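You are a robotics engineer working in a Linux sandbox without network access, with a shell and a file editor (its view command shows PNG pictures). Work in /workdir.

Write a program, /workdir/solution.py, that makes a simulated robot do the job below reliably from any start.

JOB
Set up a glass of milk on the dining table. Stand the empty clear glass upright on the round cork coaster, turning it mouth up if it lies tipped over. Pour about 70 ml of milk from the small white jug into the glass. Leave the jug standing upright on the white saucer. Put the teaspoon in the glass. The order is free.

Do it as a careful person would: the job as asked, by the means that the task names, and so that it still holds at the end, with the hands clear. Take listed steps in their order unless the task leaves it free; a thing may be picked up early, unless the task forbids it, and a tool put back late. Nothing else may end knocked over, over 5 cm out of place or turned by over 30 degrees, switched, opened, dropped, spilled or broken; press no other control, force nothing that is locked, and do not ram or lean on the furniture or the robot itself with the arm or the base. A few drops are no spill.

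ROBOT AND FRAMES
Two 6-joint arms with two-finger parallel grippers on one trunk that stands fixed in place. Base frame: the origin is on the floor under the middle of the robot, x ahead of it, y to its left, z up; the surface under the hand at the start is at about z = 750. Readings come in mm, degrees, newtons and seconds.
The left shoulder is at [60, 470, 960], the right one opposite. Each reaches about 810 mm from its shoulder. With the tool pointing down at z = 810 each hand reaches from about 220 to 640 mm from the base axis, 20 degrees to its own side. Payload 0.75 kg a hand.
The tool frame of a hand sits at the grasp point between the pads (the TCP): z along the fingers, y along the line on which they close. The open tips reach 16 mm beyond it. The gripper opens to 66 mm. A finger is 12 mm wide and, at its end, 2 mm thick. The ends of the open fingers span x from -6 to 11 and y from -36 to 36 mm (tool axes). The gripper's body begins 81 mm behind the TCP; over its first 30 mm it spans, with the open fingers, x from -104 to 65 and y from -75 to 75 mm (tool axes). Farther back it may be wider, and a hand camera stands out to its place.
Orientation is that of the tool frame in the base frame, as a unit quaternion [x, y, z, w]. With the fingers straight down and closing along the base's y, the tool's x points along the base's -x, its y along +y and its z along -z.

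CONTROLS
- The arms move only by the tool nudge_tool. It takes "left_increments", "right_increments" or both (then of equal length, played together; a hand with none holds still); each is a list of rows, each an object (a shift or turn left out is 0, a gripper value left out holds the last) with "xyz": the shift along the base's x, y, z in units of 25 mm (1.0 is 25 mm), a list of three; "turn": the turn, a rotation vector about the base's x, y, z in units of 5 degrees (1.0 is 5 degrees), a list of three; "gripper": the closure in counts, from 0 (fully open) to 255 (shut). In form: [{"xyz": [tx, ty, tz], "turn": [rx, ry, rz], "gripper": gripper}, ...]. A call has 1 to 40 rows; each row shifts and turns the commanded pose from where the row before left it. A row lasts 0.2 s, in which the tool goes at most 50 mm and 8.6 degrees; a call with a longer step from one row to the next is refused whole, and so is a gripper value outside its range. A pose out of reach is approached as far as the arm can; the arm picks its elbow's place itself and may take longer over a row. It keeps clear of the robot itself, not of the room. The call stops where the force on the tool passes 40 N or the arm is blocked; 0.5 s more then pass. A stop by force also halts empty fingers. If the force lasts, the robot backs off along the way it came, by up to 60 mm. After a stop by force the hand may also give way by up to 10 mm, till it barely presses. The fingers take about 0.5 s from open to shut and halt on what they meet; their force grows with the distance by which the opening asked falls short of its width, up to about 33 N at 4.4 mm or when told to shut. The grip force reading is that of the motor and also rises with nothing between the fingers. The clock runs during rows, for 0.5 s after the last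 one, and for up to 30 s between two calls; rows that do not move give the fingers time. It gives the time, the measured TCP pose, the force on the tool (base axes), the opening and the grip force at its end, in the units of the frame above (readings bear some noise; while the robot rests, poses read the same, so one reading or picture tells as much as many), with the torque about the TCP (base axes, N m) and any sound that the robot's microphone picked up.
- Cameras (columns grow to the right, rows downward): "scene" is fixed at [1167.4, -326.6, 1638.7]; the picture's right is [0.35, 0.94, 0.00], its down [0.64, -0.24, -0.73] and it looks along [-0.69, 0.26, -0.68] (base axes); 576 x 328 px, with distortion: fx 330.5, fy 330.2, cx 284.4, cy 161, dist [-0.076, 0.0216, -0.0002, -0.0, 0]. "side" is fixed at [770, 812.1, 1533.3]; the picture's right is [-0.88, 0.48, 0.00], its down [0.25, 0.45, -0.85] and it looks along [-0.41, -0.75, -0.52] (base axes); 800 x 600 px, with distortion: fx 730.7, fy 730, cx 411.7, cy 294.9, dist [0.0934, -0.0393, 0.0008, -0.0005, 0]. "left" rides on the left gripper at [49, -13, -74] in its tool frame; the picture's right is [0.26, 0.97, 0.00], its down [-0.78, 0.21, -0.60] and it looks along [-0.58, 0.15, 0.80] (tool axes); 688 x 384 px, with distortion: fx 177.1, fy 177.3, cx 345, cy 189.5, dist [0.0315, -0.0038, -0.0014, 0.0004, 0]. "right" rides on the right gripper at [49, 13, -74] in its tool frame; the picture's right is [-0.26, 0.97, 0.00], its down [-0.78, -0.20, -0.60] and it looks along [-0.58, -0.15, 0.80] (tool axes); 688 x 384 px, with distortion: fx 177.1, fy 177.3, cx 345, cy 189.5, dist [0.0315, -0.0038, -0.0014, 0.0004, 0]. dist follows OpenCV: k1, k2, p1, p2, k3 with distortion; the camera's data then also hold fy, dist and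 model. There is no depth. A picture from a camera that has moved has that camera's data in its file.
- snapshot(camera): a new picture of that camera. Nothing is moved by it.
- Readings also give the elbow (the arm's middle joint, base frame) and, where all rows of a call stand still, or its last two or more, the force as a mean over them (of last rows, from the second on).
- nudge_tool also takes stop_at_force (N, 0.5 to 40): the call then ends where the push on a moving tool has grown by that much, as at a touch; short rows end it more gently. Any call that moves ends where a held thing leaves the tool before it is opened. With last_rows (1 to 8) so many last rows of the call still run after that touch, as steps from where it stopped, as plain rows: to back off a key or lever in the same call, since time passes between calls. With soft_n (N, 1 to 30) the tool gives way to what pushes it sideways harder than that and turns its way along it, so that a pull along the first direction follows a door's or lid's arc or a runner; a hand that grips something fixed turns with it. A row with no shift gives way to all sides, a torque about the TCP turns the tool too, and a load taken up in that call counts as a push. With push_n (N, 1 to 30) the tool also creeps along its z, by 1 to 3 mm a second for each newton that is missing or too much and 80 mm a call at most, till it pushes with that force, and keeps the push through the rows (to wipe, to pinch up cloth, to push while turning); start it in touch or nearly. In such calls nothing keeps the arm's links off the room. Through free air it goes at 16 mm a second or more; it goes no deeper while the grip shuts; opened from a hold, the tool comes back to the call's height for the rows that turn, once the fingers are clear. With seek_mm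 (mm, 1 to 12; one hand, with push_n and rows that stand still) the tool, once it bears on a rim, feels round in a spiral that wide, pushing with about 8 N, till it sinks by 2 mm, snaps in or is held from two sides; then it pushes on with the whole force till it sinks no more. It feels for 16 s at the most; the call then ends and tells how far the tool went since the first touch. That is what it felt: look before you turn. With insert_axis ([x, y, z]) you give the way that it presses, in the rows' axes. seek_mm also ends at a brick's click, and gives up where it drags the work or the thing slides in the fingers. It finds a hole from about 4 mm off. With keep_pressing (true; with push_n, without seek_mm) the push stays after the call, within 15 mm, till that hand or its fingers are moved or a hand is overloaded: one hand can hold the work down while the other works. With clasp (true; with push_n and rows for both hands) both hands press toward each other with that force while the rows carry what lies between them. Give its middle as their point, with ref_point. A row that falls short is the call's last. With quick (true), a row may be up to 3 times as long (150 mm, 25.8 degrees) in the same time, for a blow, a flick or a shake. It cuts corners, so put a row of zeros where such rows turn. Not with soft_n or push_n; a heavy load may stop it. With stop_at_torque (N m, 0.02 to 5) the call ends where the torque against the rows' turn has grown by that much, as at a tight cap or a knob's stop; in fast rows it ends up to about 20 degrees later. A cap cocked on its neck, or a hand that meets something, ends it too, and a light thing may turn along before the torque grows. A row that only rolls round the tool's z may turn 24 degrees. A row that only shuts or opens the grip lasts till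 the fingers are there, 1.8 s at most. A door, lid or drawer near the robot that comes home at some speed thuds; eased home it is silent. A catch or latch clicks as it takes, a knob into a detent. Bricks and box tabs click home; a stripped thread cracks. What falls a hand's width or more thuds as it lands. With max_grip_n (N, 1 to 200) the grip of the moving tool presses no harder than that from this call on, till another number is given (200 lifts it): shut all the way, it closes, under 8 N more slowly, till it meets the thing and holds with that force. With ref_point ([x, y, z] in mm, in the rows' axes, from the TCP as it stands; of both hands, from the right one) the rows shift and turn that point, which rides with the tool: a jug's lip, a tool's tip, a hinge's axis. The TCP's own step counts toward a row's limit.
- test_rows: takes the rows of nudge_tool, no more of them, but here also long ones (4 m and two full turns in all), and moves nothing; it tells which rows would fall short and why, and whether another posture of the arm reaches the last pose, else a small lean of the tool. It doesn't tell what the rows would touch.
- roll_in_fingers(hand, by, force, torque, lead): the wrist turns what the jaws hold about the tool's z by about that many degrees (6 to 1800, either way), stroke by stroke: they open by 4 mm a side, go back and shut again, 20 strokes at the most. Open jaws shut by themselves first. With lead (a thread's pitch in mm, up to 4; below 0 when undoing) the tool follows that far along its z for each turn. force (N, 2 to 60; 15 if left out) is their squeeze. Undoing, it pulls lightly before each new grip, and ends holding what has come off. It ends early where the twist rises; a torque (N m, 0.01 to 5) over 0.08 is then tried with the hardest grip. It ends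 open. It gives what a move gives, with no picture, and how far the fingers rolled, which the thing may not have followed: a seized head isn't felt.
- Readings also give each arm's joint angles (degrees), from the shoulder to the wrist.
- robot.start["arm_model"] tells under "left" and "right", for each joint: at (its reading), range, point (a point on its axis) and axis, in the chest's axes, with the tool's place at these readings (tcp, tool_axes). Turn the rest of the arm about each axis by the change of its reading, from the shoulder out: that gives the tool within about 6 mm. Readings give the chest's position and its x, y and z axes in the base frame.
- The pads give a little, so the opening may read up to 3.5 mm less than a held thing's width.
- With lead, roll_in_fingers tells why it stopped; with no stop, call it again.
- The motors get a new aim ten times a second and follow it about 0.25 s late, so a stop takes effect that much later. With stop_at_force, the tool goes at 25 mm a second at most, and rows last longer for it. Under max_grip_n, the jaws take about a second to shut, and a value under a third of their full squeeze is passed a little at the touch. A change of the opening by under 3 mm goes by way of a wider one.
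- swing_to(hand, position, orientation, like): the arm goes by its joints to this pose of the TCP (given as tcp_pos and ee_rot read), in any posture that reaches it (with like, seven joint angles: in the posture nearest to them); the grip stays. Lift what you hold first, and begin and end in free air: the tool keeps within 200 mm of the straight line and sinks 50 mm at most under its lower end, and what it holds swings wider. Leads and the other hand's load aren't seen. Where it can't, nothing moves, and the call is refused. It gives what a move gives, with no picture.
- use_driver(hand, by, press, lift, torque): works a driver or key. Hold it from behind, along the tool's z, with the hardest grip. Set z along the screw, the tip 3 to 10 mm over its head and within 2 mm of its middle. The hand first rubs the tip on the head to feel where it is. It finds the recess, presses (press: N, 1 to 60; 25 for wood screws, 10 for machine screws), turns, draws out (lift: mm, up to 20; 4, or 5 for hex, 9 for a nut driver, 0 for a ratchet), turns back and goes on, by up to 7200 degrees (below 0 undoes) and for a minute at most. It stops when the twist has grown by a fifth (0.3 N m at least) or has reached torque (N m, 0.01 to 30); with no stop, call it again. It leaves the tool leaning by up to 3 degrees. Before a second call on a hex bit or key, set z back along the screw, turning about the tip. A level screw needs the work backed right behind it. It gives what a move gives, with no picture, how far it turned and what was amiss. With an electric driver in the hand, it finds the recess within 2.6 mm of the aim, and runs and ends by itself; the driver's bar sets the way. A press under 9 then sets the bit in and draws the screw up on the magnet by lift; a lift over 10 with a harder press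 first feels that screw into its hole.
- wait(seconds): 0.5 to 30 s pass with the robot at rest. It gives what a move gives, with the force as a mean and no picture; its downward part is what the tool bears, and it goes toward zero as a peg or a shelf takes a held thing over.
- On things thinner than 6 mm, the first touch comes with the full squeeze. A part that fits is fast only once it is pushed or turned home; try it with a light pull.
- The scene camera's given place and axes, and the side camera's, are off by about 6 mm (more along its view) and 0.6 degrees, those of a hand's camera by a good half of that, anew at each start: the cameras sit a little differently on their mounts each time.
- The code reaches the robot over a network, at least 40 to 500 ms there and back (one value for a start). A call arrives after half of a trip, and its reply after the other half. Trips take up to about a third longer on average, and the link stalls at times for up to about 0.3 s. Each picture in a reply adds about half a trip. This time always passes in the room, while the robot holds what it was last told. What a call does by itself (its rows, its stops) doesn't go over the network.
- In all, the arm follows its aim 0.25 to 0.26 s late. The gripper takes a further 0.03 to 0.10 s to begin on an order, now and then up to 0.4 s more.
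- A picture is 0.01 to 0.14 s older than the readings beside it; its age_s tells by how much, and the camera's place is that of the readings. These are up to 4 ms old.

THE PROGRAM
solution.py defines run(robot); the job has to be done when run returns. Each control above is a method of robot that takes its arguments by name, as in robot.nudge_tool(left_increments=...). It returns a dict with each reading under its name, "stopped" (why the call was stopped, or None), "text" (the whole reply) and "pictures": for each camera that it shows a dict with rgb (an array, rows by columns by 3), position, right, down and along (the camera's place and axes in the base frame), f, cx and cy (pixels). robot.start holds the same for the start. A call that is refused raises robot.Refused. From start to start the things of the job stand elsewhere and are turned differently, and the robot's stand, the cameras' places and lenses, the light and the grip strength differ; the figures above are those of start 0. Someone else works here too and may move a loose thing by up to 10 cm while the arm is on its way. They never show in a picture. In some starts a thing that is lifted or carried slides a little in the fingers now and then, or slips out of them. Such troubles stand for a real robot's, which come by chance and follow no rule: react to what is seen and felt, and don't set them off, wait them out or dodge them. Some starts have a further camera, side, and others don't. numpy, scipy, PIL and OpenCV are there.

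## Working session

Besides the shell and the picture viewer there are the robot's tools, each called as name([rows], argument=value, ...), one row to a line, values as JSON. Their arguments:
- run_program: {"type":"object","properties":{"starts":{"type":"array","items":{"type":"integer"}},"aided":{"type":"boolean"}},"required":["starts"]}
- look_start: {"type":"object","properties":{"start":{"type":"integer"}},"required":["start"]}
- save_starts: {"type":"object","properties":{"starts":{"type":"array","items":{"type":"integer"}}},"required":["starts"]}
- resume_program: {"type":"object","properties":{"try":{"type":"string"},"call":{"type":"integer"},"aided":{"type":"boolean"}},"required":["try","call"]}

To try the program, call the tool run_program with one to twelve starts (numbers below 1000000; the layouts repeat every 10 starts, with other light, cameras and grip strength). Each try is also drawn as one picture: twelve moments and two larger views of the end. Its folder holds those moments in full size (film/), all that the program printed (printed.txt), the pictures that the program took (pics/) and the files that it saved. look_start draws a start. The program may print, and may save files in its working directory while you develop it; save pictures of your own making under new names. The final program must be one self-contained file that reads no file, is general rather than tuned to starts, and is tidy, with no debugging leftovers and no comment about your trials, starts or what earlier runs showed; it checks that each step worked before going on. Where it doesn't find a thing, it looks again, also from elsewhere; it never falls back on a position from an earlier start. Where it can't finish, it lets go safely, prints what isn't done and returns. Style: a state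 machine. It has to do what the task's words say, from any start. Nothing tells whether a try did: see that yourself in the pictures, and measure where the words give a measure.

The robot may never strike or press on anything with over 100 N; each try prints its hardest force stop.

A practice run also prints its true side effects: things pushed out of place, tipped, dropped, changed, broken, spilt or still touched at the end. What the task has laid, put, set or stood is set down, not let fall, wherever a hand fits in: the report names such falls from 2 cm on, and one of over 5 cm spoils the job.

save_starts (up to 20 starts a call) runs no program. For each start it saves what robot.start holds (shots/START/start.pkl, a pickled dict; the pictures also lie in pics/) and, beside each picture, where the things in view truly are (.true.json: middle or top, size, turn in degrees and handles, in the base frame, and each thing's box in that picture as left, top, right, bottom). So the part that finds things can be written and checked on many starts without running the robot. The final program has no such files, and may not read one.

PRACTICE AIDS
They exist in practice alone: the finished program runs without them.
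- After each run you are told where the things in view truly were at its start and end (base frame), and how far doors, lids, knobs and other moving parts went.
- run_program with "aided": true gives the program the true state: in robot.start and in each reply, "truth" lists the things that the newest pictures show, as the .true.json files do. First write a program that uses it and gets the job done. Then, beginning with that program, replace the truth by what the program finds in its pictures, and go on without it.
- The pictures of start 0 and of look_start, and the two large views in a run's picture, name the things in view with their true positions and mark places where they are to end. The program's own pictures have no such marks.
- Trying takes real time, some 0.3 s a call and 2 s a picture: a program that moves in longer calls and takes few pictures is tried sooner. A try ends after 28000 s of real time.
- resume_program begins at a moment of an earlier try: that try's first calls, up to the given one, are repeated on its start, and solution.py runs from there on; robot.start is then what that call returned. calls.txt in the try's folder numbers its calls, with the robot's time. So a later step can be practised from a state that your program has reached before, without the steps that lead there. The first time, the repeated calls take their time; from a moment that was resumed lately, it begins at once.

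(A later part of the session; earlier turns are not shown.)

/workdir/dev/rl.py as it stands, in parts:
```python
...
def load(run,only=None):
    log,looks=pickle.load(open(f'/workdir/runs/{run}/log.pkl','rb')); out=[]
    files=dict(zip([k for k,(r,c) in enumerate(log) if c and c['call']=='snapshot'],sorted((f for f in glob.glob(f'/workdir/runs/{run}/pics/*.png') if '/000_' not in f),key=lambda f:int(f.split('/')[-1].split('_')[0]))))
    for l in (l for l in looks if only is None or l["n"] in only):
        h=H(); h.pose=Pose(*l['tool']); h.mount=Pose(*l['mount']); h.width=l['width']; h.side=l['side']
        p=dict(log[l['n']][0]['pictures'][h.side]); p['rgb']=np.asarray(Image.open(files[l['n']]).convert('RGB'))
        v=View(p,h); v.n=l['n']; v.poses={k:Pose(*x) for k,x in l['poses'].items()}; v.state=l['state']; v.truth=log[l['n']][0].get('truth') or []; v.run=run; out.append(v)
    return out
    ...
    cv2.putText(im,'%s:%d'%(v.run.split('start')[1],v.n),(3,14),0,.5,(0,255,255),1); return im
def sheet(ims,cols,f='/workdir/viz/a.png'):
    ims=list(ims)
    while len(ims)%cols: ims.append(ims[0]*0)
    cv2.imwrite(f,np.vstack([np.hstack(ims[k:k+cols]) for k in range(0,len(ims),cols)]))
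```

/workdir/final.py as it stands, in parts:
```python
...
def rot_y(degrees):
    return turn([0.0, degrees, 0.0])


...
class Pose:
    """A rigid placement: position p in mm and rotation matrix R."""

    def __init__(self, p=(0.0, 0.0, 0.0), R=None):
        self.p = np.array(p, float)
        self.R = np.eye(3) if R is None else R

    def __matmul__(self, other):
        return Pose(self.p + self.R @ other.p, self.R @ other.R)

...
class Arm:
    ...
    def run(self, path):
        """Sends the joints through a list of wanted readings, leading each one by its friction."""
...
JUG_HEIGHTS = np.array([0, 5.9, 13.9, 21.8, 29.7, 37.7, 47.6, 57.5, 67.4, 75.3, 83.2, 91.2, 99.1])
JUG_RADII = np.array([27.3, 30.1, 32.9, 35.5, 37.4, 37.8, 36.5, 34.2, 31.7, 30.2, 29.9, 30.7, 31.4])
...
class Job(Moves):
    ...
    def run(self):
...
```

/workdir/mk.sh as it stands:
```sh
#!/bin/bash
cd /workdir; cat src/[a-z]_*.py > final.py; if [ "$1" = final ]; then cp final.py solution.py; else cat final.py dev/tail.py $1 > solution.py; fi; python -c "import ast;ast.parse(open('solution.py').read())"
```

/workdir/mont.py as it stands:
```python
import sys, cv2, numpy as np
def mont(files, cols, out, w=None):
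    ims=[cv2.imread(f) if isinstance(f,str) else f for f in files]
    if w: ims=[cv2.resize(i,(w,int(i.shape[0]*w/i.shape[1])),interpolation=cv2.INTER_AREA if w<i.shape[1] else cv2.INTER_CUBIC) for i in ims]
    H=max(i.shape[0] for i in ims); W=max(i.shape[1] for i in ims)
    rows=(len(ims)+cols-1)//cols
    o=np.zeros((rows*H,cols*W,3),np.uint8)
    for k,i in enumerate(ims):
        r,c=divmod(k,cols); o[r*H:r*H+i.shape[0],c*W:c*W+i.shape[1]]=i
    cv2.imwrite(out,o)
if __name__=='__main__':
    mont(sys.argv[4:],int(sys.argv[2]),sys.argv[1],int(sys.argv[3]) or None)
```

run_program(starts=[100,101,102,103,104,105,106,107,108,109,110,111], aided=false)

```text
start 100: the program ran to its end; ended at 778 s after 654 calls; force stops 1, the hardest at 40 N; side effects: none; picture: runs/020_start100/film.png
truly, at the start (base frame, mm): tumbler middle [445.0, -113.0, 788.0], turned -71.0 degrees; coaster top [403.0, 176.0, 756.0], turned -98.0 degrees; milk jug middle [371.0, -311.0, 800.0], turned 88.0 degrees; saucer top [626.0, -424.0, 756.0], turned 64.0 degrees; teaspoon middle [454.0, -15.0, 757.0], turned -138.0 degrees
truly, at the end (base frame, mm): tumbler middle [402.0, 174.0, 802.0], turned -73.0 degrees; coaster top [404.0, 175.0, 756.0], turned -98.0 degrees; milk jug middle [633.0, -439.0, 806.0], turned -73.0 degrees; saucer top [626.0, -424.0, 756.0], turned 64.0 degrees; teaspoon middle [413.0, 182.0, 823.0], turned -153.0 degrees; coaster middle [404.0, 175.0, 753.0], turned -98.0 degrees; saucer middle [626.0, -424.0, 760.0], turned 64.0 degrees
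Setback: the left arm was stopped: stopped in row 1 (left hand): the force on the tool passed its limit at 40 N (the readings are from after the stop); the commanded pose is now the measured one.
Setback: the teaspoon is not seen where it was.
Done. The glass holds 74 ml.

start 101: the program ran to its end; ended at 543 s after 497 calls; force stops 0; side effects: none; picture: runs/020_start101/film.png
truly, at the start (base frame, mm): tumbler middle [479.0, -86.0, 788.0], turned 82.0 degrees; coaster top [339.0, 80.0, 756.0], turned 164.0 degrees; milk jug middle [319.0, -188.0, 800.0], turned 7.0 degrees; saucer top [542.0, -344.0, 756.0], turned -27.0 degrees; teaspoon middle [466.0, 147.0, 757.0], turned -60.0 degrees; lid middle [600.0, -100.0, 857.0], turned 0.0 degrees
truly, at the end (base frame, mm): tumbler middle [341.0, 80.0, 802.0], turned -60.0 degrees; coaster top [340.0, 79.0, 756.0], turned 163.0 degrees; milk jug middle [551.0, -357.0, 806.0], turned -61.0 degrees; saucer top [542.0, -344.0, 756.0], turned -27.0 degrees; teaspoon middle [337.0, 68.0, 823.0], turned 74.0 degrees; saucer middle [542.0, -344.0, 760.0], turned -27.0 degrees
Setback: the teaspoon is not seen where it was.
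Done. The glass holds 73 ml.

start 102: the program ran to its end; ended at 629 s after 551 calls; force stops 0; side effects: none; picture: runs/020_start102/film.png
truly, at the start (base frame, mm): tumbler middle [482.0, -103.0, 787.0], turned -64.0 degrees; coaster top [304.0, 41.0, 756.0], turned -82.0 degrees; milk jug middle [399.0, -157.0, 800.0], turned 133.0 degrees; saucer top [651.0, -286.0, 756.0], turned -92.0 degrees; teaspoon middle [441.0, 163.0, 757.0], turned 112.0 degrees; coaster middle [304.0, 41.0, 753.0], turned -82.0 degrees
truly, at the end (base frame, mm): tumbler middle [306.0, 42.0, 802.0], turned 34.0 degrees; coaster top [306.0, 43.0, 756.0], turned -82.0 degrees; milk jug middle [649.0, -267.0, 806.0], turned 119.0 degrees; saucer top [651.0, -286.0, 756.0], turned -92.0 degrees; teaspoon middle [296.0, 35.0, 823.0], turned 30.0 degrees
Setback: the glass is not seen where it was.
Done. The glass holds 67 ml.

start 103: the program ran to its end; ended at 664 s after 558 calls; force stops 0; side effects: none; picture: runs/020_start103/film.png
truly, at the start (base frame, mm): tumbler middle [479.0, -86.0, 788.0], turned 82.0 degrees; coaster top [298.0, -36.0, 756.0], turned -55.0 degrees; milk jug middle [463.0, -225.0, 800.0], turned 91.0 degrees; saucer top [627.0, -268.0, 756.0], turned 115.0 degrees; teaspoon middle [563.0, 28.0, 757.0], turned 136.0 degrees; lid middle [600.0, -100.0, 857.0], turned 0.0 degrees; coaster middle [298.0, -36.0, 753.0], turned -55.0 degrees
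truly, at the end (base frame, mm): tumbler middle [301.0, -32.0, 802.0], turned -69.0 degrees; coaster top [298.0, -34.0, 756.0], turned -55.0 degrees; milk jug middle [634.0, -275.0, 806.0], turned -27.0 degrees; saucer top [627.0, -268.0, 756.0], turned 115.0 degrees; teaspoon middle [313.0, -38.0, 823.0], turned 150.0 degrees
Setback: the left arm was stopped: stopped in row 10 (left hand): the held thing left the tool; the commanded pose is now the measured one.
Done. The glass holds 71 ml.

start 104: the program ran to its end; ended at 588 s after 446 calls; force stops 0; side effects: none; picture: runs/020_start104/film.png
truly, at the start (base frame, mm): tumbler middle [479.0, -86.0, 788.0], turned 82.0 degrees; coaster top [313.0, -30.0, 756.0], turned 45.0 degrees; milk jug middle [311.0, -177.0, 800.0], turned 97.0 degrees; saucer top [536.0, -406.0, 756.0], turned 51.0 degrees; teaspoon middle [443.0, 161.0, 757.0], turned -173.0 degrees; lid middle [600.0, -100.0, 857.0], turned 0.0 degrees; coaster middle [313.0, -30.0, 753.0], turned 45.0 degrees
truly, at the end (base frame, mm): tumbler middle [316.0, -30.0, 802.0], turned -65.0 degrees; coaster top [313.0, -29.0, 756.0], turned 45.0 degrees; milk jug middle [546.0, -420.0, 806.0], turned -59.0 degrees; saucer top [536.0, -406.0, 756.0], turned 51.0 degrees; teaspoon middle [310.0, -42.0, 823.0], turned 58.0 degrees; saucer middle [536.0, -406.0, 760.0], turned 51.0 degrees
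Done. The glass holds 70 ml.

start 105: the program ran to its end; ended at 612 s after 507 calls; force stops 0; side effects: none; picture: runs/020_start105/film.png
truly, at the start (base frame, mm): tumbler middle [474.0, -131.0, 788.0], turned -80.0 degrees; coaster top [368.0, -33.0, 756.0], turned 39.0 degrees; milk jug middle [377.0, -324.0, 800.0], turned 1.0 degrees; saucer top [576.0, -279.0, 756.0], turned 137.0 degrees; teaspoon middle [632.0, 109.0, 757.0], turned -177.0 degrees
truly, at the end (base frame, mm): tumbler middle [370.0, -31.0, 802.0], turned -133.0 degrees; coaster top [369.0, -31.0, 756.0], turned 39.0 degrees; milk jug middle [561.0, -287.0, 806.0], turned -150.0 degrees; saucer top [576.0, -279.0, 756.0], turned 137.0 degrees; teaspoon middle [364.0, -43.0, 823.0], turned 74.0 degrees; saucer middle [576.0, -279.0, 760.0], turned 137.0 degrees
Setback: the teaspoon is not seen where it was.
Done. The glass holds 69 ml.

start 106: the program ran to its end; ended at 805 s after 649 calls; force stops 0; side effects: none; picture: runs/020_start106/film.png
truly, at the start (base frame, mm): tumbler middle [479.0, -86.0, 788.0], turned 82.0 degrees; coaster top [338.0, 3.0, 756.0], turned -60.0 degrees; milk jug middle [362.0, -296.0, 800.0], turned 108.0 degrees; saucer top [543.0, -270.0, 756.0], turned -91.0 degrees; teaspoon middle [578.0, 70.0, 757.0], turned 74.0 degrees; lid middle [600.0, -100.0, 857.0], turned 0.0 degrees
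truly, at the end (base frame, mm): tumbler middle [340.0, 8.0, 802.0], turned -161.0 degrees; coaster top [338.0, 4.0, 756.0], turned -60.0 degrees; milk jug middle [545.0, -251.0, 806.0], turned 89.0 degrees; saucer top [543.0, -270.0, 756.0], turned -91.0 degrees; teaspoon middle [329.0, 0.0, 823.0], turned 48.0 degrees; saucer middle [543.0, -270.0, 760.0], turned -91.0 degrees
Setback: the glass is not between the fingers.
Setback: the left arm was stopped: stopped in row 11 (left hand): the held thing left the tool; the commanded pose is now the measured one.
Done. The glass holds 71 ml.

start 107: the program ran to its end; ended at 944 s after 768 calls; force stops 0; side effects: none; picture: runs/020_start107/film.png
truly, at the start (base frame, mm): tumbler middle [479.0, -86.0, 788.0], turned 82.0 degrees; coaster top [251.0, 135.0, 756.0], turned -67.0 degrees; milk jug middle [412.0, -349.0, 800.0], turned -83.0 degrees; saucer top [652.0, -283.0, 756.0], turned -114.0 degrees; teaspoon middle [635.0, 123.0, 757.0], turned 157.0 degrees
truly, at the end (base frame, mm): tumbler middle [251.0, 131.0, 802.0], turned -56.0 degrees; coaster top [253.0, 132.0, 756.0], turned -68.0 degrees; milk jug middle [656.0, -277.0, 806.0], turned 39.0 degrees; saucer top [652.0, -283.0, 756.0], turned -114.0 degrees; teaspoon middle [261.0, 140.0, 823.0], turned -150.0 degrees; coaster middle [253.0, 132.0, 753.0], turned -68.0 degrees
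Setback: the jug is not seen where it was.
Done. The glass holds 71 ml.

start 108: the program ran to its end; ended at 572 s after 433 calls; force stops 0; side effects: none; picture: runs/020_start108/film.png
truly, at the start (base frame, mm): tumbler middle [479.0, -86.0, 788.0], turned 82.0 degrees; coaster top [319.0, 170.0, 756.0], turned -96.0 degrees; milk jug middle [319.0, -273.0, 800.0], turned -84.0 degrees; saucer top [664.0, -396.0, 756.0], turned -123.0 degrees; teaspoon middle [473.0, 184.0, 757.0], turned 81.0 degrees; lid middle [600.0, -100.0, 857.0], turned 0.0 degrees
truly, at the end (base frame, mm): tumbler middle [322.0, 165.0, 802.0], turned -55.0 degrees; coaster top [322.0, 168.0, 756.0], turned -97.0 degrees; milk jug middle [652.0, -386.0, 806.0], turned 148.0 degrees; saucer top [664.0, -396.0, 756.0], turned -124.0 degrees; teaspoon middle [311.0, 159.0, 823.0], turned 29.0 degrees; coaster middle [322.0, 168.0, 753.0], turned -97.0 degrees
Done. The glass holds 73 ml.

start 109: the program ran to its end; ended at 595 s after 526 calls; force stops 2, the hardest at 40 N; side effects: none; picture: runs/020_start109/film.png
truly, at the start (base frame, mm): tumbler middle [479.0, -86.0, 788.0], turned 82.0 degrees; coaster top [367.0, -23.0, 756.0], turned -134.0 degrees; milk jug middle [309.0, -271.0, 800.0], turned -12.0 degrees; saucer top [498.0, -466.0, 756.0], turned 81.0 degrees; teaspoon middle [571.0, 181.0, 757.0], turned -78.0 degrees; lid middle [600.0, -100.0, 857.0], turned 0.0 degrees
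truly, at the end (base frame, mm): tumbler middle [369.0, -19.0, 802.0], turned 160.0 degrees; coaster top [367.0, -23.0, 756.0], turned -134.0 degrees; milk jug middle [504.0, -482.0, 806.0], turned -75.0 degrees; saucer top [498.0, -466.0, 756.0], turned 81.0 degrees; teaspoon middle [382.0, -18.0, 823.0], turned 180.0 degrees; saucer middle [498.0, -466.0, 760.0], turned 81.0 degrees
Setback: the left arm was stopped: stopped in row 1 (left hand): the force on the tool passed its limit at 40 N (the readings are from after the stop); the commanded pose is now the measured one.
Setback: the left arm was stopped: stopped in row 8 (left hand): the held thing left the tool; the commanded pose is now the measured one.
Setback: the left arm was stopped: stopped in row 1 (left hand): the force on the tool passed its limit at 40 N (the readings are from after the stop); the commanded pose is now the measured one.
Done. The glass holds 69 ml.

start 110: the program ran to its end; ended at 566 s after 477 calls; force stops 0; side effects: none; picture: runs/020_start110/film.png
truly, at the start (base frame, mm): tumbler middle [445.0, -113.0, 788.0], turned -71.0 degrees; coaster top [403.0, 176.0, 756.0], turned -98.0 degrees; milk jug middle [371.0, -311.0, 800.0], turned 88.0 degrees; saucer top [626.0, -424.0, 756.0], turned 64.0 degrees; teaspoon middle [454.0, -15.0, 757.0], turned -138.0 degrees; lid middle [600.0, -100.0, 857.0], turned 0.0 degrees
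truly, at the end (base frame, mm): tumbler middle [404.0, 175.0, 802.0], turned -73.0 degrees; coaster top [404.0, 175.0, 756.0], turned -98.0 degrees; milk jug middle [635.0, -439.0, 806.0], turned -73.0 degrees; saucer top [626.0, -424.0, 756.0], turned 64.0 degrees; teaspoon middle [411.0, 186.0, 823.0], turned -118.0 degrees; coaster middle [404.0, 175.0, 753.0], turned -98.0 degrees; saucer middle [626.0, -424.0, 760.0], turned 64.0 degrees
Done. The glass holds 73 ml.

start 111: the program ran to its end; ended at 518 s after 433 calls; force stops 0; side effects: none; picture: runs/020_start111/film.png
truly, at the start (base frame, mm): tumbler middle [479.0, -86.0, 788.0], turned 82.0 degrees; coaster top [339.0, 80.0, 756.0], turned 164.0 degrees; milk jug middle [319.0, -188.0, 800.0], turned 7.0 degrees; saucer top [542.0, -344.0, 756.0], turned -27.0 degrees; teaspoon middle [466.0, 147.0, 757.0], turned -60.0 degrees
truly, at the end (base frame, mm): tumbler middle [337.0, 80.0, 802.0], turned -54.0 degrees; coaster top [340.0, 78.0, 756.0], turned 163.0 degrees; milk jug middle [550.0, -358.0, 806.0], turned -61.0 degrees; saucer top [542.0, -344.0, 756.0], turned -27.0 degrees; teaspoon middle [328.0, 71.0, 823.0], turned 43.0 degrees; saucer middle [542.0, -344.0, 760.0], turned -27.0 degrees
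Done. The glass holds 72 ml.
```

```bash
cd /workdir; ls runs/020_start100 runs/020_start100/film; ls runs/020_start100/pics | head -5; head -c 900 runs/020_start100/calls.txt; for s in 100 109 106 103; do echo; echo == $s; grep -n -i "stop" runs/020_start$s/calls.txt | cut -c1-260; done
```

```text
runs/020_start100:
calls.txt
film
film.png
pics
printed.txt
solution.py

runs/020_start100/film:
00_0s.png
01_40s.png
02_65s.png
03_113s.png
04_140s.png
05_200s.png
06_254s.png
07_352s.png
08_435s.png
09_598s.png
10_702s.png
11_778s.png
000_left.json
000_left.png
000_right.json
000_right.png
000_scene.json
1 0.1 s test_rows
2 3.2 s nudge_tool
3 3.3 s snapshot
4 4.8 s nudge_tool
5 5.0 s snapshot
6 6.5 s nudge_tool
7 6.8 s test_rows
8 9.2 s nudge_tool
9 9.3 s snapshot
10 10.8 s nudge_tool
11 11.0 s snapshot
12 13.3 s nudge_tool
13 13.7 s test_rows
14 16.3 s nudge_tool
15 17.5 s nudge_tool
16 17.7 s test_rows
17 21.3 s nudge_tool
18 21.5 s snapshot
19 22.9 s test_rows
20 24.6 s nudge_tool
21 24.7 s snapshot
22 25.0 s test_rows
23 26.8 s nudge_tool
24 26.9 s snapshot
25 27.2 s test_rows
26 30.1 s nudge_tool
27 30.2 s snapshot
28 30.5 s test_rows
29 34.3 s nudge_tool
30 34.5 s snapshot
31 34.8 s test_rows
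32 36.8 s nudge_tool
33 36.9 s snapshot
34 37.2 s test_rows
35 39.1 s nudge_tool
36 40.3 s nudge_tool
37 40.5 s test_rows
38 43.9 s nudge_tool
39 44.0 s snapshot
40 45.7 s test_rows
41 47.4 s nudge_tool
42 47.6 s snapshot
43 47.8 s test_rows
44 49.7 s nudge_tool
45 49.8 s snapshot
46 50.1 s te
== 100

== 109

== 106

== 103
```

View /workdir/runs/020_start109/film.png

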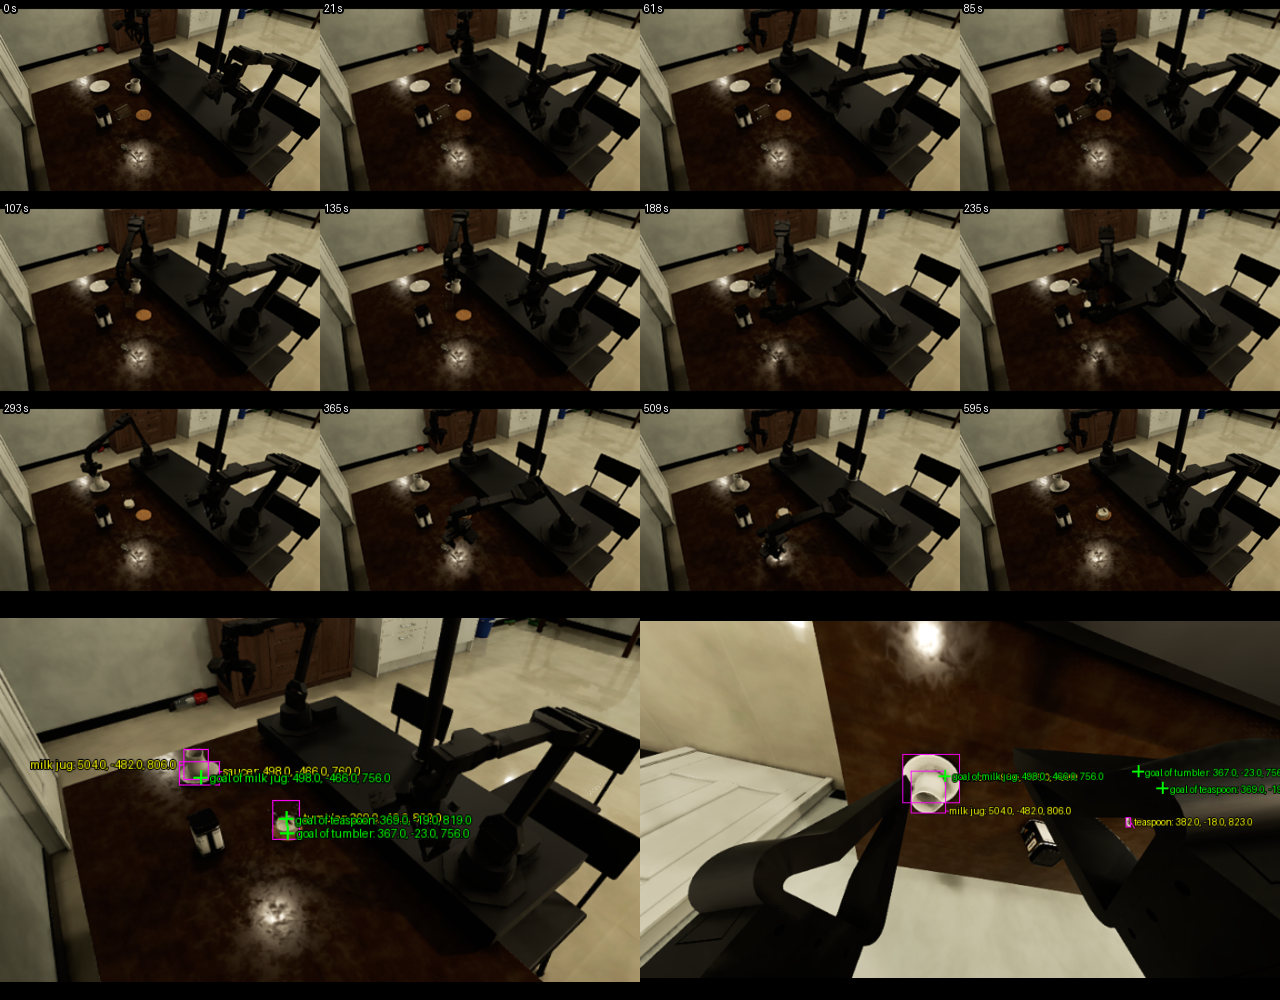

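```bash
cd /workdir && cat runs/020_start100/pics/$(ls runs/020_start100/pics | grep json | tail -1); cat > dev/fin.py <<'E'
"""end close-ups of unaided runs: fin.py RUNPREFIX"""
import sys,glob,json,numpy as np,cv2
CO={0:(404,175),1:(340,79),2:(305,42),3:(298,-35),4:(313,-29),5:(368,-32),6:(338,4),7:(253,132),8:(321,168),9:(367,-23)}
SA={0:(626,-424),1:(542,-344),2:(651,-286),3:(627,-268),4:(536,-406),5:(576,-279),6:(543,-270),7:(652,-283),8:(664,-396),9:(498,-466)}
def pick(run,pt,far,last):
    fs=sorted((f for f in glob.glob(run+'/pics/*.json') if '/000_' not in f),key=lambda f:int(f.split('/')[-1].split('_')[0]))
    for f in fs[::-1][:last]:
        c=json.load(open(f)); d=np.array(pt)-c['position']; l=np.array([c['right'],c['down'],c['along']])@d
        u=l[:2]/max(l[2],1)*c['f']+[c['cx'],c['cy']]
        if np.linalg.norm(d)<far and l[2]>50 and 200<u[0]<490 and 30<u[1]<150: return f,u,c['f']/l[2]
def tile(run,pt,far,half,last=60):
    r=pick(run,pt,far,last)
    if not r: return np.zeros((300,300,3),np.uint8)
    f,u,s=r; im=cv2.imread(f[:-5]+'.png'); im=(255*(im/255.)**.6).astype(np.uint8); k=150/(half*s)
    M=np.array([[-k,0,150+k*u[0]],[0,-k,150+k*u[1]]]); t=cv2.warpAffine(im,M,(300,300),flags=cv2.INTER_CUBIC)
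    cv2.putText(t,run.split('start')[1]+':'+f.split('/')[-1][:-5],(3,14),0,.5,(0,255,255),1); return t
runs=sorted(glob.glob('/workdir/runs/'+sys.argv[1]+'_*')); T=[]
for r in runs:
    n=int(r.split('start')[1])%10
    T+=[tile(r,(*CO[n],805),290,95),tile(r,(*SA[n],800),480,120)]
while len(T)%6: T.append(T[0]*0)
cv2.imwrite('/workdir/viz/a.png',np.vstack([np.hstack(T[k:k+6]) for k in range(0,len(T),6)]))
E
python dev/fin.py 020
```

```text
{"position": [263.8, 377.3, 1074.5], "right": [0.7172, 0.6967, -0.0121], "down": [0.5686, -0.575, 0.5883], "along": [0.403, -0.4288, -0.8085], "f": 177.1, "cx": 345.0, "cy": 189.5, "fy": 177.3, "dist": [0.0315, -0.0038, -0.0014, 0.0004, 0], "model": "radial", "age_s": 0.026}
```

View /workdir/viz/a.png

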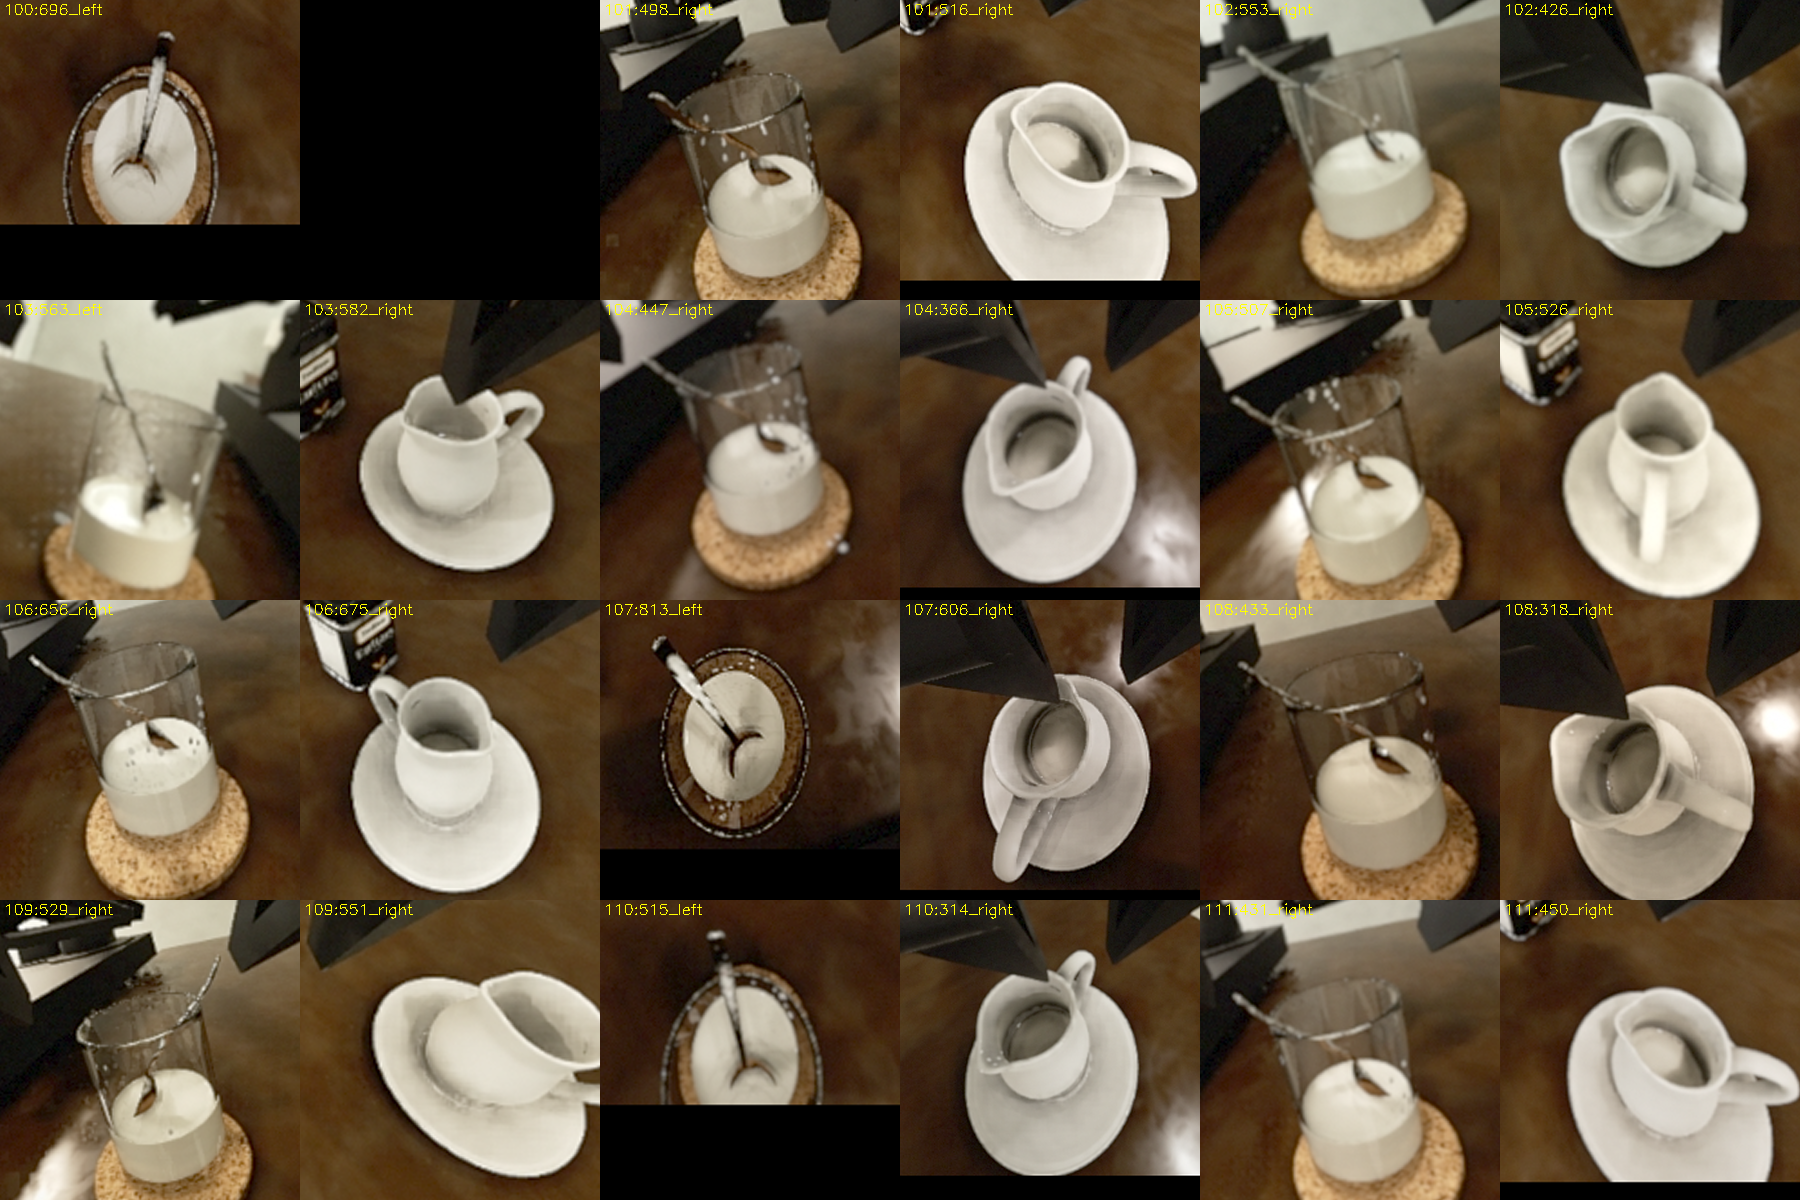

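```bash
cd /workdir && cat > dev/t34.py <<'E'
exec(open('/workdir/dev/off.py').read())
g=np.stack(np.meshgrid(np.arange(-45,45,1.),np.arange(-40,40,1.),np.arange(.5,100,1.),indexing='ij'),-1).reshape(-1,3)
for wall,floor in ((2,4),(3,5),(4,6)):
    ang=np.degrees(np.arctan2(g[:,1],-g[:,0])); z=g[:,2]
    r=np.interp(z,JUG_HEIGHTS,JUG_RADII)-wall+8.1*np.maximum(0,(z-75.2)/23.9)**.84*np.exp(-(ang/19)**2)
    P=g[(np.hypot(g[:,0],g[:,1])<r)&(z>floor)&(z<99.1)]
    prof=np.array([[-(np.interp(h,JUG_HEIGHTS,JUG_RADII)-wall+8.1*max(0,(h-75.2)/23.9)**.84),0,h] for h in np.arange(60,99.2,1)])
    out=[]
    for t in (54,56,57,58,60,63,66,69,71,72,73):
        R=rot_y(-t); lip=(prof@R.T)[:,2].max(); out.append('%d:%.0f'%(t,((P@R.T)[:,2]<lip).sum()/1000))
    print(wall,'full %.0f'%(len(P)/1000),*out)
E
python dev/t34.py; python - <<'E'
import pickle,numpy as np
L,_=pickle.load(open('/workdir/runs/019_start94/log.pkl','rb'))
for i in range(99,110):
    r,c=L[i]; T={t['name']:t for t in r.get('truth') or []}
    print(i,c['call'],len(c['kw'].get('right_increments',[])),r.get('time_s'),r.get('right_gripper_width'),r.get('right_grasp_force'),r.get('right_tcp_pos'),r.get('right_wrist_force'),T.get('tumbler',{}).get('centre'),T.get('tumbler',{}).get('tilt'),[l for l in r['text'].split('\n') if 'ound' in l or 'slid' in l])
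E
```

```text
2 full 299 54:143 56:131 57:125 58:118 60:106 63:88 66:72 69:57 71:50 72:47 73:44
3 full 279 54:136 56:125 57:119 58:113 60:102 63:85 66:69 69:55 71:48 72:46 73:43
4 full 259 54:130 56:119 57:114 58:108 60:97 63:81 66:66 69:53 71:46 72:44 73:41
99 nudge_tool 1 151.6 28.8 0.0 [453.6, -92.2, 832.3] [6.2, 10.0, -8.3] [479.0, -86.0, 788.0] 87 []
100 nudge_tool 3 153.2 4.6 27.7 [455.0, -92.2, 837.8] [4.6, 5.0, -3.9] [476.0, -85.0, 793.0] 77 []
101 snapshot 0 None None None None None [476.0, -85.0, 793.0] 77 []
102 nudge_tool 6 155.9 3.9 28.5 [451.2, -94.6, 851.0] [7.2, 14.5, -14.7] [469.0, -87.0, 805.0] 72 []
103 nudge_tool 1 156.9 3.9 27.9 [452.9, -92.1, 860.1] [5.5, 14.1, -12.7] [471.0, -85.0, 814.0] 73 []
104 snapshot 0 None None None None None [471.0, -85.0, 814.0] 73 []
105 nudge_tool 11 160.9 3.4 27.9 [415.2, -81.0, 888.6] [0.4, 1.0, -12.9] [421.0, -67.0, 840.0] 52 []
106 snapshot 0 None None None None None [421.0, -67.0, 839.0] 52 []
107 nudge_tool 11 164.6 0.0 22.0 [362.7, -74.7, 894.6] [10.0, 19.0, -1.6] [371.0, -107.0, 800.0] 8 []
108 nudge_tool 3 166.2 29.0 0.1 [362.6, -75.1, 894.6] [3.4, 7.4, -5.1] [364.0, -104.0, 796.0] 0 []
109 nudge_tool 10 169.0 29.0 0.0 [362.3, -75.9, 964.2] [1.4, -0.4, -7.5] [364.0, -104.0, 796.0] 0 []
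```

View /workdir/runs/020_start106/film.png

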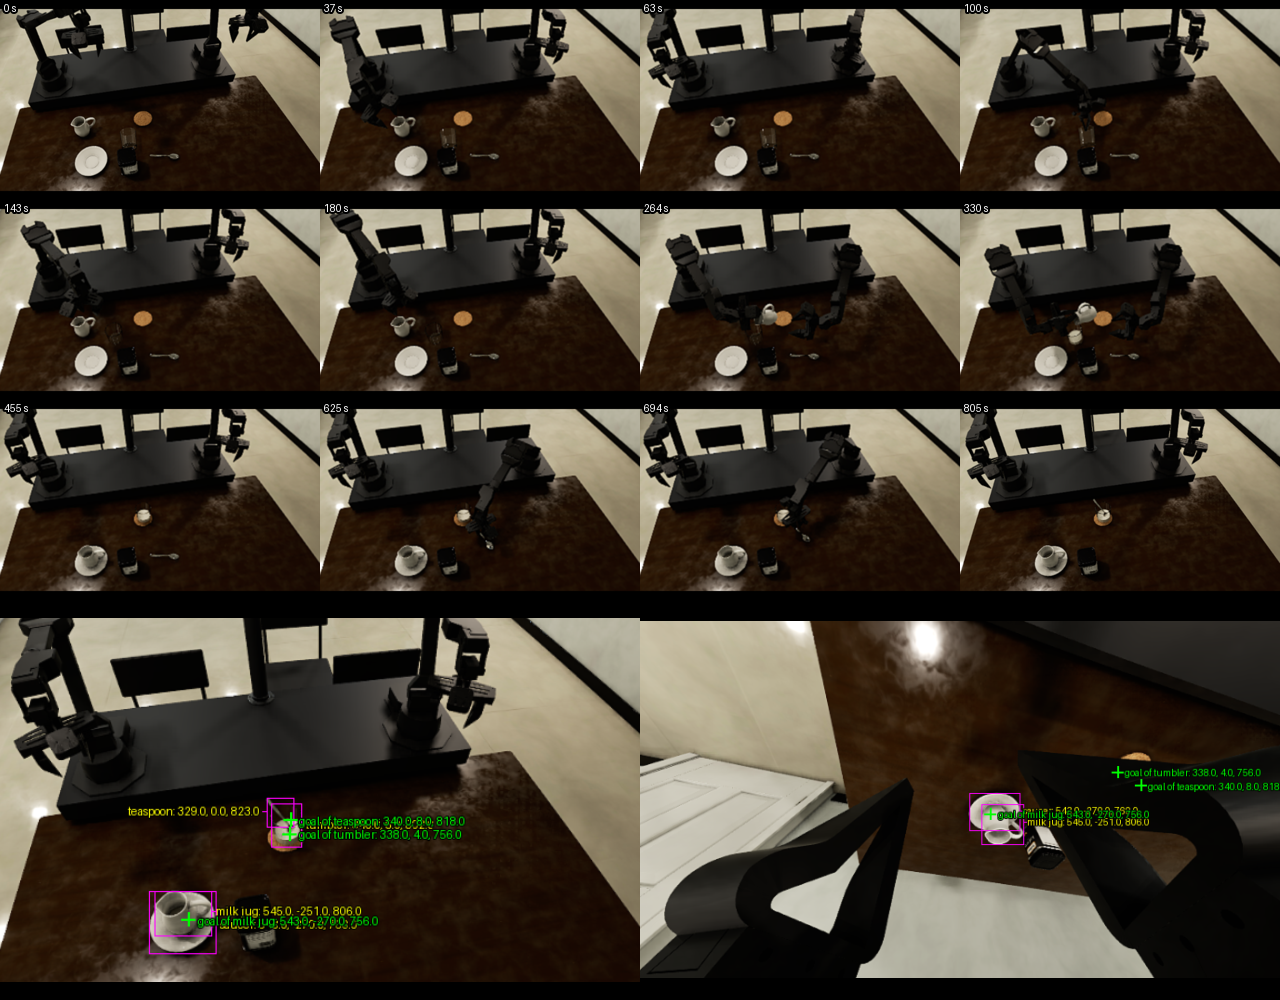

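```bash
cd /workdir && cp final.py final_020.py && cp -r src src_v6 && ./mk.sh
```

```text
(no output)
```

run_program(starts=[100,109,107,112,113,114,115,116,117,118,119,120], aided=true)

```text
start 100: the program ran to its end; ended at 618 s after 510 calls; force stops 0; side effects: none; picture: runs/021_start100/film.png
truly, at the start (base frame, mm): tumbler middle [445.0, -113.0, 788.0], turned -71.0 degrees; coaster top [403.0, 176.0, 756.0], turned -98.0 degrees; milk jug middle [371.0, -311.0, 800.0], turned 88.0 degrees; saucer top [626.0, -424.0, 756.0], turned 64.0 degrees; teaspoon middle [454.0, -15.0, 757.0], turned -138.0 degrees
truly, at the end (base frame, mm): tumbler middle [405.0, 173.0, 802.0], turned -72.0 degrees; coaster top [404.0, 175.0, 756.0], turned -98.0 degrees; milk jug middle [635.0, -441.0, 806.0], turned -73.0 degrees; saucer top [626.0, -424.0, 756.0], turned 64.0 degrees; teaspoon middle [412.0, 184.0, 823.0], turned -119.0 degrees; coaster middle [404.0, 175.0, 753.0], turned -98.0 degrees; saucer middle [626.0, -424.0, 760.0], turned 64.0 degrees
Setback: the right arm fell short.
Done. The glass holds 71 ml.

start 109: the program ran to its end; ended at 497 s after 440 calls; force stops 0; side effects: none; picture: runs/021_start109/film.png
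truly, at the start (base frame, mm): tumbler middle [479.0, -86.0, 788.0], turned 82.0 degrees; coaster top [367.0, -23.0, 756.0], turned -134.0 degrees; milk jug middle [309.0, -271.0, 800.0], turned -12.0 degrees; saucer top [498.0, -466.0, 756.0], turned 81.0 degrees; teaspoon middle [571.0, 181.0, 757.0], turned -78.0 degrees; lid middle [600.0, -100.0, 857.0], turned 0.0 degrees
truly, at the end (base frame, mm): tumbler middle [370.0, -19.0, 802.0], turned 159.0 degrees; coaster top [367.0, -23.0, 756.0], turned -134.0 degrees; milk jug middle [503.0, -481.0, 806.0], turned -76.0 degrees; saucer top [498.0, -466.0, 756.0], turned 81.0 degrees; teaspoon middle [383.0, -17.0, 823.0], turned 178.0 degrees; saucer middle [498.0, -466.0, 760.0], turned 81.0 degrees
Done. The glass holds 71 ml.

start 107: the program ran to its end; ended at 723 s after 566 calls; force stops 0; side effects: none; picture: runs/021_start107/film.png
truly, at the start (base frame, mm): tumbler middle [479.0, -86.0, 788.0], turned 82.0 degrees; coaster top [251.0, 135.0, 756.0], turned -67.0 degrees; milk jug middle [412.0, -349.0, 800.0], turned -83.0 degrees; saucer top [652.0, -283.0, 756.0], turned -114.0 degrees; teaspoon middle [635.0, 123.0, 757.0], turned 157.0 degrees
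truly, at the end (base frame, mm): tumbler middle [249.0, 128.0, 802.0], turned -56.0 degrees; coaster top [252.0, 132.0, 756.0], turned -67.0 degrees; milk jug middle [640.0, -275.0, 806.0], turned 118.0 degrees; saucer top [652.0, -283.0, 756.0], turned -114.0 degrees; teaspoon middle [239.0, 136.0, 823.0], turned -26.0 degrees; coaster middle [252.0, 132.0, 753.0], turned -67.0 degrees
Setback: the teaspoon is not seen where it was.
Done. The glass holds 73 ml.

start 112: the program ran to its end; ended at 597 s after 490 calls; force stops 2, the hardest at 40 N; side effects: none; picture: runs/021_start112/film.png
truly, at the start (base frame, mm): tumbler middle [482.0, -103.0, 787.0], turned -64.0 degrees; coaster top [304.0, 41.0, 756.0], turned -82.0 degrees; milk jug middle [399.0, -157.0, 800.0], turned 133.0 degrees; saucer top [651.0, -286.0, 756.0], turned -92.0 degrees; teaspoon middle [441.0, 163.0, 757.0], turned 112.0 degrees
truly, at the end (base frame, mm): tumbler middle [303.0, 45.0, 802.0], turned 39.0 degrees; coaster top [304.0, 41.0, 756.0], turned -82.0 degrees; milk jug middle [644.0, -269.0, 806.0], turned 89.0 degrees; saucer top [651.0, -286.0, 756.0], turned -92.0 degrees; teaspoon middle [293.0, 37.0, 823.0], turned 29.0 degrees
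Setback: the right arm was stopped: stopped in row 1 (right hand): the force on the tool passed its limit at 40 N (the readings are from after the stop); the commanded pose is now the measured one.
Setback: the right arm was stopped: stopped in row 2 (right hand): the force on the tool passed its limit at 40 N (the readings are from after the stop); the commanded pose is now the measured one.
Done. The glass holds 64 ml.

start 113: the program ran to its end; ended at 851 s after 584 calls; force stops 0; side effects: none; picture: runs/021_start113/film.png
truly, at the start (base frame, mm): tumbler middle [479.0, -86.0, 788.0], turned 82.0 degrees; coaster top [298.0, -36.0, 756.0], turned -55.0 degrees; milk jug middle [463.0, -225.0, 800.0], turned 91.0 degrees; saucer top [627.0, -268.0, 756.0], turned 115.0 degrees; teaspoon middle [563.0, 28.0, 757.0], turned 136.0 degrees
truly, at the end (base frame, mm): tumbler middle [302.0, -31.0, 802.0], turned -55.0 degrees; coaster top [298.0, -34.0, 756.0], turned -55.0 degrees; milk jug middle [641.0, -278.0, 806.0], turned -44.0 degrees; saucer top [627.0, -268.0, 756.0], turned 115.0 degrees; teaspoon middle [294.0, -42.0, 823.0], turned 42.0 degrees
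Done. The glass holds 71 ml.

start 114: the program ran to its end; ended at 603 s after 445 calls; force stops 0; side effects: none; picture: runs/021_start114/film.png
truly, at the start (base frame, mm): tumbler middle [479.0, -86.0, 788.0], turned 82.0 degrees; coaster top [313.0, -30.0, 756.0], turned 45.0 degrees; milk jug middle [311.0, -177.0, 800.0], turned 97.0 degrees; saucer top [536.0, -406.0, 756.0], turned 51.0 degrees; teaspoon middle [443.0, 161.0, 757.0], turned -173.0 degrees; lid middle [600.0, -100.0, 857.0], turned 0.0 degrees; coaster middle [313.0, -30.0, 753.0], turned 45.0 degrees
truly, at the end (base frame, mm): tumbler middle [317.0, -28.0, 802.0], turned -51.0 degrees; coaster top [313.0, -29.0, 756.0], turned 45.0 degrees; milk jug middle [543.0, -423.0, 806.0], turned -75.0 degrees; saucer top [536.0, -406.0, 756.0], turned 51.0 degrees; teaspoon middle [313.0, -41.0, 823.0], turned 57.0 degrees; saucer middle [536.0, -406.0, 760.0], turned 51.0 degrees
Done. The glass holds 71 ml.

start 115: the program ran to its end; ended at 719 s after 572 calls; force stops 0; side effects: none; picture: runs/021_start115/film.png
truly, at the start (base frame, mm): tumbler middle [474.0, -131.0, 788.0], turned -80.0 degrees; coaster top [368.0, -33.0, 756.0], turned 39.0 degrees; milk jug middle [377.0, -324.0, 800.0], turned 1.0 degrees; saucer top [576.0, -279.0, 756.0], turned 137.0 degrees; teaspoon middle [632.0, 109.0, 757.0], turned -177.0 degrees; lid middle [604.0, -101.0, 857.0], turned 2.0 degrees
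truly, at the end (base frame, mm): tumbler middle [370.0, -31.0, 802.0], turned -132.0 degrees; coaster top [368.0, -32.0, 756.0], turned 39.0 degrees; milk jug middle [583.0, -296.0, 806.0], turned -74.0 degrees; saucer top [576.0, -279.0, 756.0], turned 137.0 degrees; teaspoon middle [364.0, -42.0, 823.0], turned 56.0 degrees; saucer middle [576.0, -279.0, 760.0], turned 137.0 degrees
Setback: the glass is not seen where it was.
Done. The glass holds 74 ml.

start 116: the program ran to its end; ended at 949 s after 746 calls; force stops 0; side effects: none; picture: runs/021_start116/film.png
truly, at the start (base frame, mm): tumbler middle [479.0, -86.0, 788.0], turned 82.0 degrees; coaster top [338.0, 3.0, 756.0], turned -60.0 degrees; milk jug middle [362.0, -296.0, 800.0], turned 108.0 degrees; saucer top [543.0, -270.0, 756.0], turned -91.0 degrees; teaspoon middle [578.0, 70.0, 757.0], turned 74.0 degrees
truly, at the end (base frame, mm): tumbler middle [344.0, 11.0, 802.0], turned 82.0 degrees; coaster top [339.0, 5.0, 756.0], turned -59.0 degrees; milk jug middle [539.0, -251.0, 806.0], turned 105.0 degrees; saucer top [543.0, -270.0, 756.0], turned -91.0 degrees; teaspoon middle [340.0, -2.0, 822.0], turned 62.0 degrees; saucer middle [543.0, -270.0, 760.0], turned -91.0 degrees
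Setback: the glass has slid in the fingers.
Setback: the teaspoon is not seen where it was.
Setback: the left arm was stopped: stopped in row 6 (left hand): the held thing left the tool; the commanded pose is now the measured one.
Setback: the left arm was stopped: stopped in row 12 (left hand): the held thing left the tool; the commanded pose is now the measured one.
Done. The glass holds 66 ml.

start 117: the program ran to its end; ended at 705 s after 542 calls; force stops 1, the hardest at 40 N; side effects: none; picture: runs/021_start117/film.png
truly, at the start (base frame, mm): tumbler middle [479.0, -86.0, 788.0], turned 82.0 degrees; coaster top [251.0, 135.0, 756.0], turned -67.0 degrees; milk jug middle [412.0, -349.0, 800.0], turned -83.0 degrees; saucer top [652.0, -283.0, 756.0], turned -114.0 degrees; teaspoon middle [635.0, 123.0, 757.0], turned 157.0 degrees
truly, at the end (base frame, mm): tumbler middle [252.0, 128.0, 802.0], turned -54.0 degrees; coaster top [252.0, 132.0, 756.0], turned -68.0 degrees; milk jug middle [632.0, -277.0, 806.0], turned 132.0 degrees; saucer top [652.0, -283.0, 756.0], turned -114.0 degrees; teaspoon middle [264.0, 133.0, 823.0], turned -153.0 degrees; coaster middle [252.0, 132.0, 753.0], turned -68.0 degrees
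Setback: the right arm was stopped: stopped in row 1 (right hand): the force on the tool passed its limit at 40 N (the readings are from after the stop); the commanded pose is now the measured one.
Done. The glass holds 71 ml.

start 118: the program ran to its end; ended at 482 s after 436 calls; force stops 0; side effects: none; picture: runs/021_start118/film.png
truly, at the start (base frame, mm): tumbler middle [479.0, -86.0, 788.0], turned 82.0 degrees; coaster top [319.0, 170.0, 756.0], turned -96.0 degrees; milk jug middle [319.0, -273.0, 800.0], turned -84.0 degrees; saucer top [664.0, -396.0, 756.0], turned -123.0 degrees; teaspoon middle [473.0, 184.0, 757.0], turned 81.0 degrees
truly, at the end (base frame, mm): tumbler middle [314.0, 173.0, 802.0], turned -50.0 degrees; coaster top [321.0, 167.0, 756.0], turned -96.0 degrees; milk jug middle [640.0, -393.0, 806.0], turned 159.0 degrees; saucer top [664.0, -396.0, 756.0], turned -124.0 degrees; teaspoon middle [303.0, 167.0, 823.0], turned 22.0 degrees; coaster middle [321.0, 167.0, 753.0], turned -96.0 degrees
Done. The glass holds 73 ml.

start 119: the program ran to its end; ended at 643 s after 589 calls; force stops 0; side effects: none; picture: runs/021_start119/film.png
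truly, at the start (base frame, mm): tumbler middle [479.0, -86.0, 788.0], turned 82.0 degrees; coaster top [367.0, -23.0, 756.0], turned -134.0 degrees; milk jug middle [309.0, -271.0, 800.0], turned -12.0 degrees; saucer top [498.0, -466.0, 756.0], turned 81.0 degrees; teaspoon middle [571.0, 181.0, 757.0], turned -78.0 degrees
truly, at the end (base frame, mm): tumbler middle [372.0, -22.0, 802.0], turned 153.0 degrees; coaster top [367.0, -23.0, 756.0], turned -135.0 degrees; milk jug middle [503.0, -483.0, 806.0], turned -74.0 degrees; saucer top [498.0, -466.0, 756.0], turned 81.0 degrees; teaspoon middle [360.0, -31.0, 823.0], turned 59.0 degrees; saucer middle [498.0, -466.0, 760.0], turned 81.0 degrees
Setback: the teaspoon is not seen in the milk.
Done. The glass holds 71 ml.

start 120: the program ran to its end; ended at 636 s after 488 calls; force stops 0; side effects: none; picture: runs/021_start120/film.png
truly, at the start (base frame, mm): tumbler middle [445.0, -113.0, 788.0], turned -71.0 degrees; coaster top [403.0, 176.0, 756.0], turned -98.0 degrees; milk jug middle [371.0, -311.0, 800.0], turned 88.0 degrees; saucer top [626.0, -424.0, 756.0], turned 64.0 degrees; teaspoon middle [454.0, -15.0, 757.0], turned -138.0 degrees
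truly, at the end (base frame, mm): tumbler middle [405.0, 175.0, 802.0], turned -72.0 degrees; coaster top [404.0, 174.0, 756.0], turned -98.0 degrees; milk jug middle [625.0, -442.0, 806.0], turned -104.0 degrees; saucer top [626.0, -424.0, 756.0], turned 64.0 degrees; teaspoon middle [417.0, 183.0, 826.0], turned -117.0 degrees; coaster middle [404.0, 174.0, 753.0], turned -98.0 degrees; saucer middle [626.0, -424.0, 760.0], turned 64.0 degrees
Done. The glass holds 69 ml.
```

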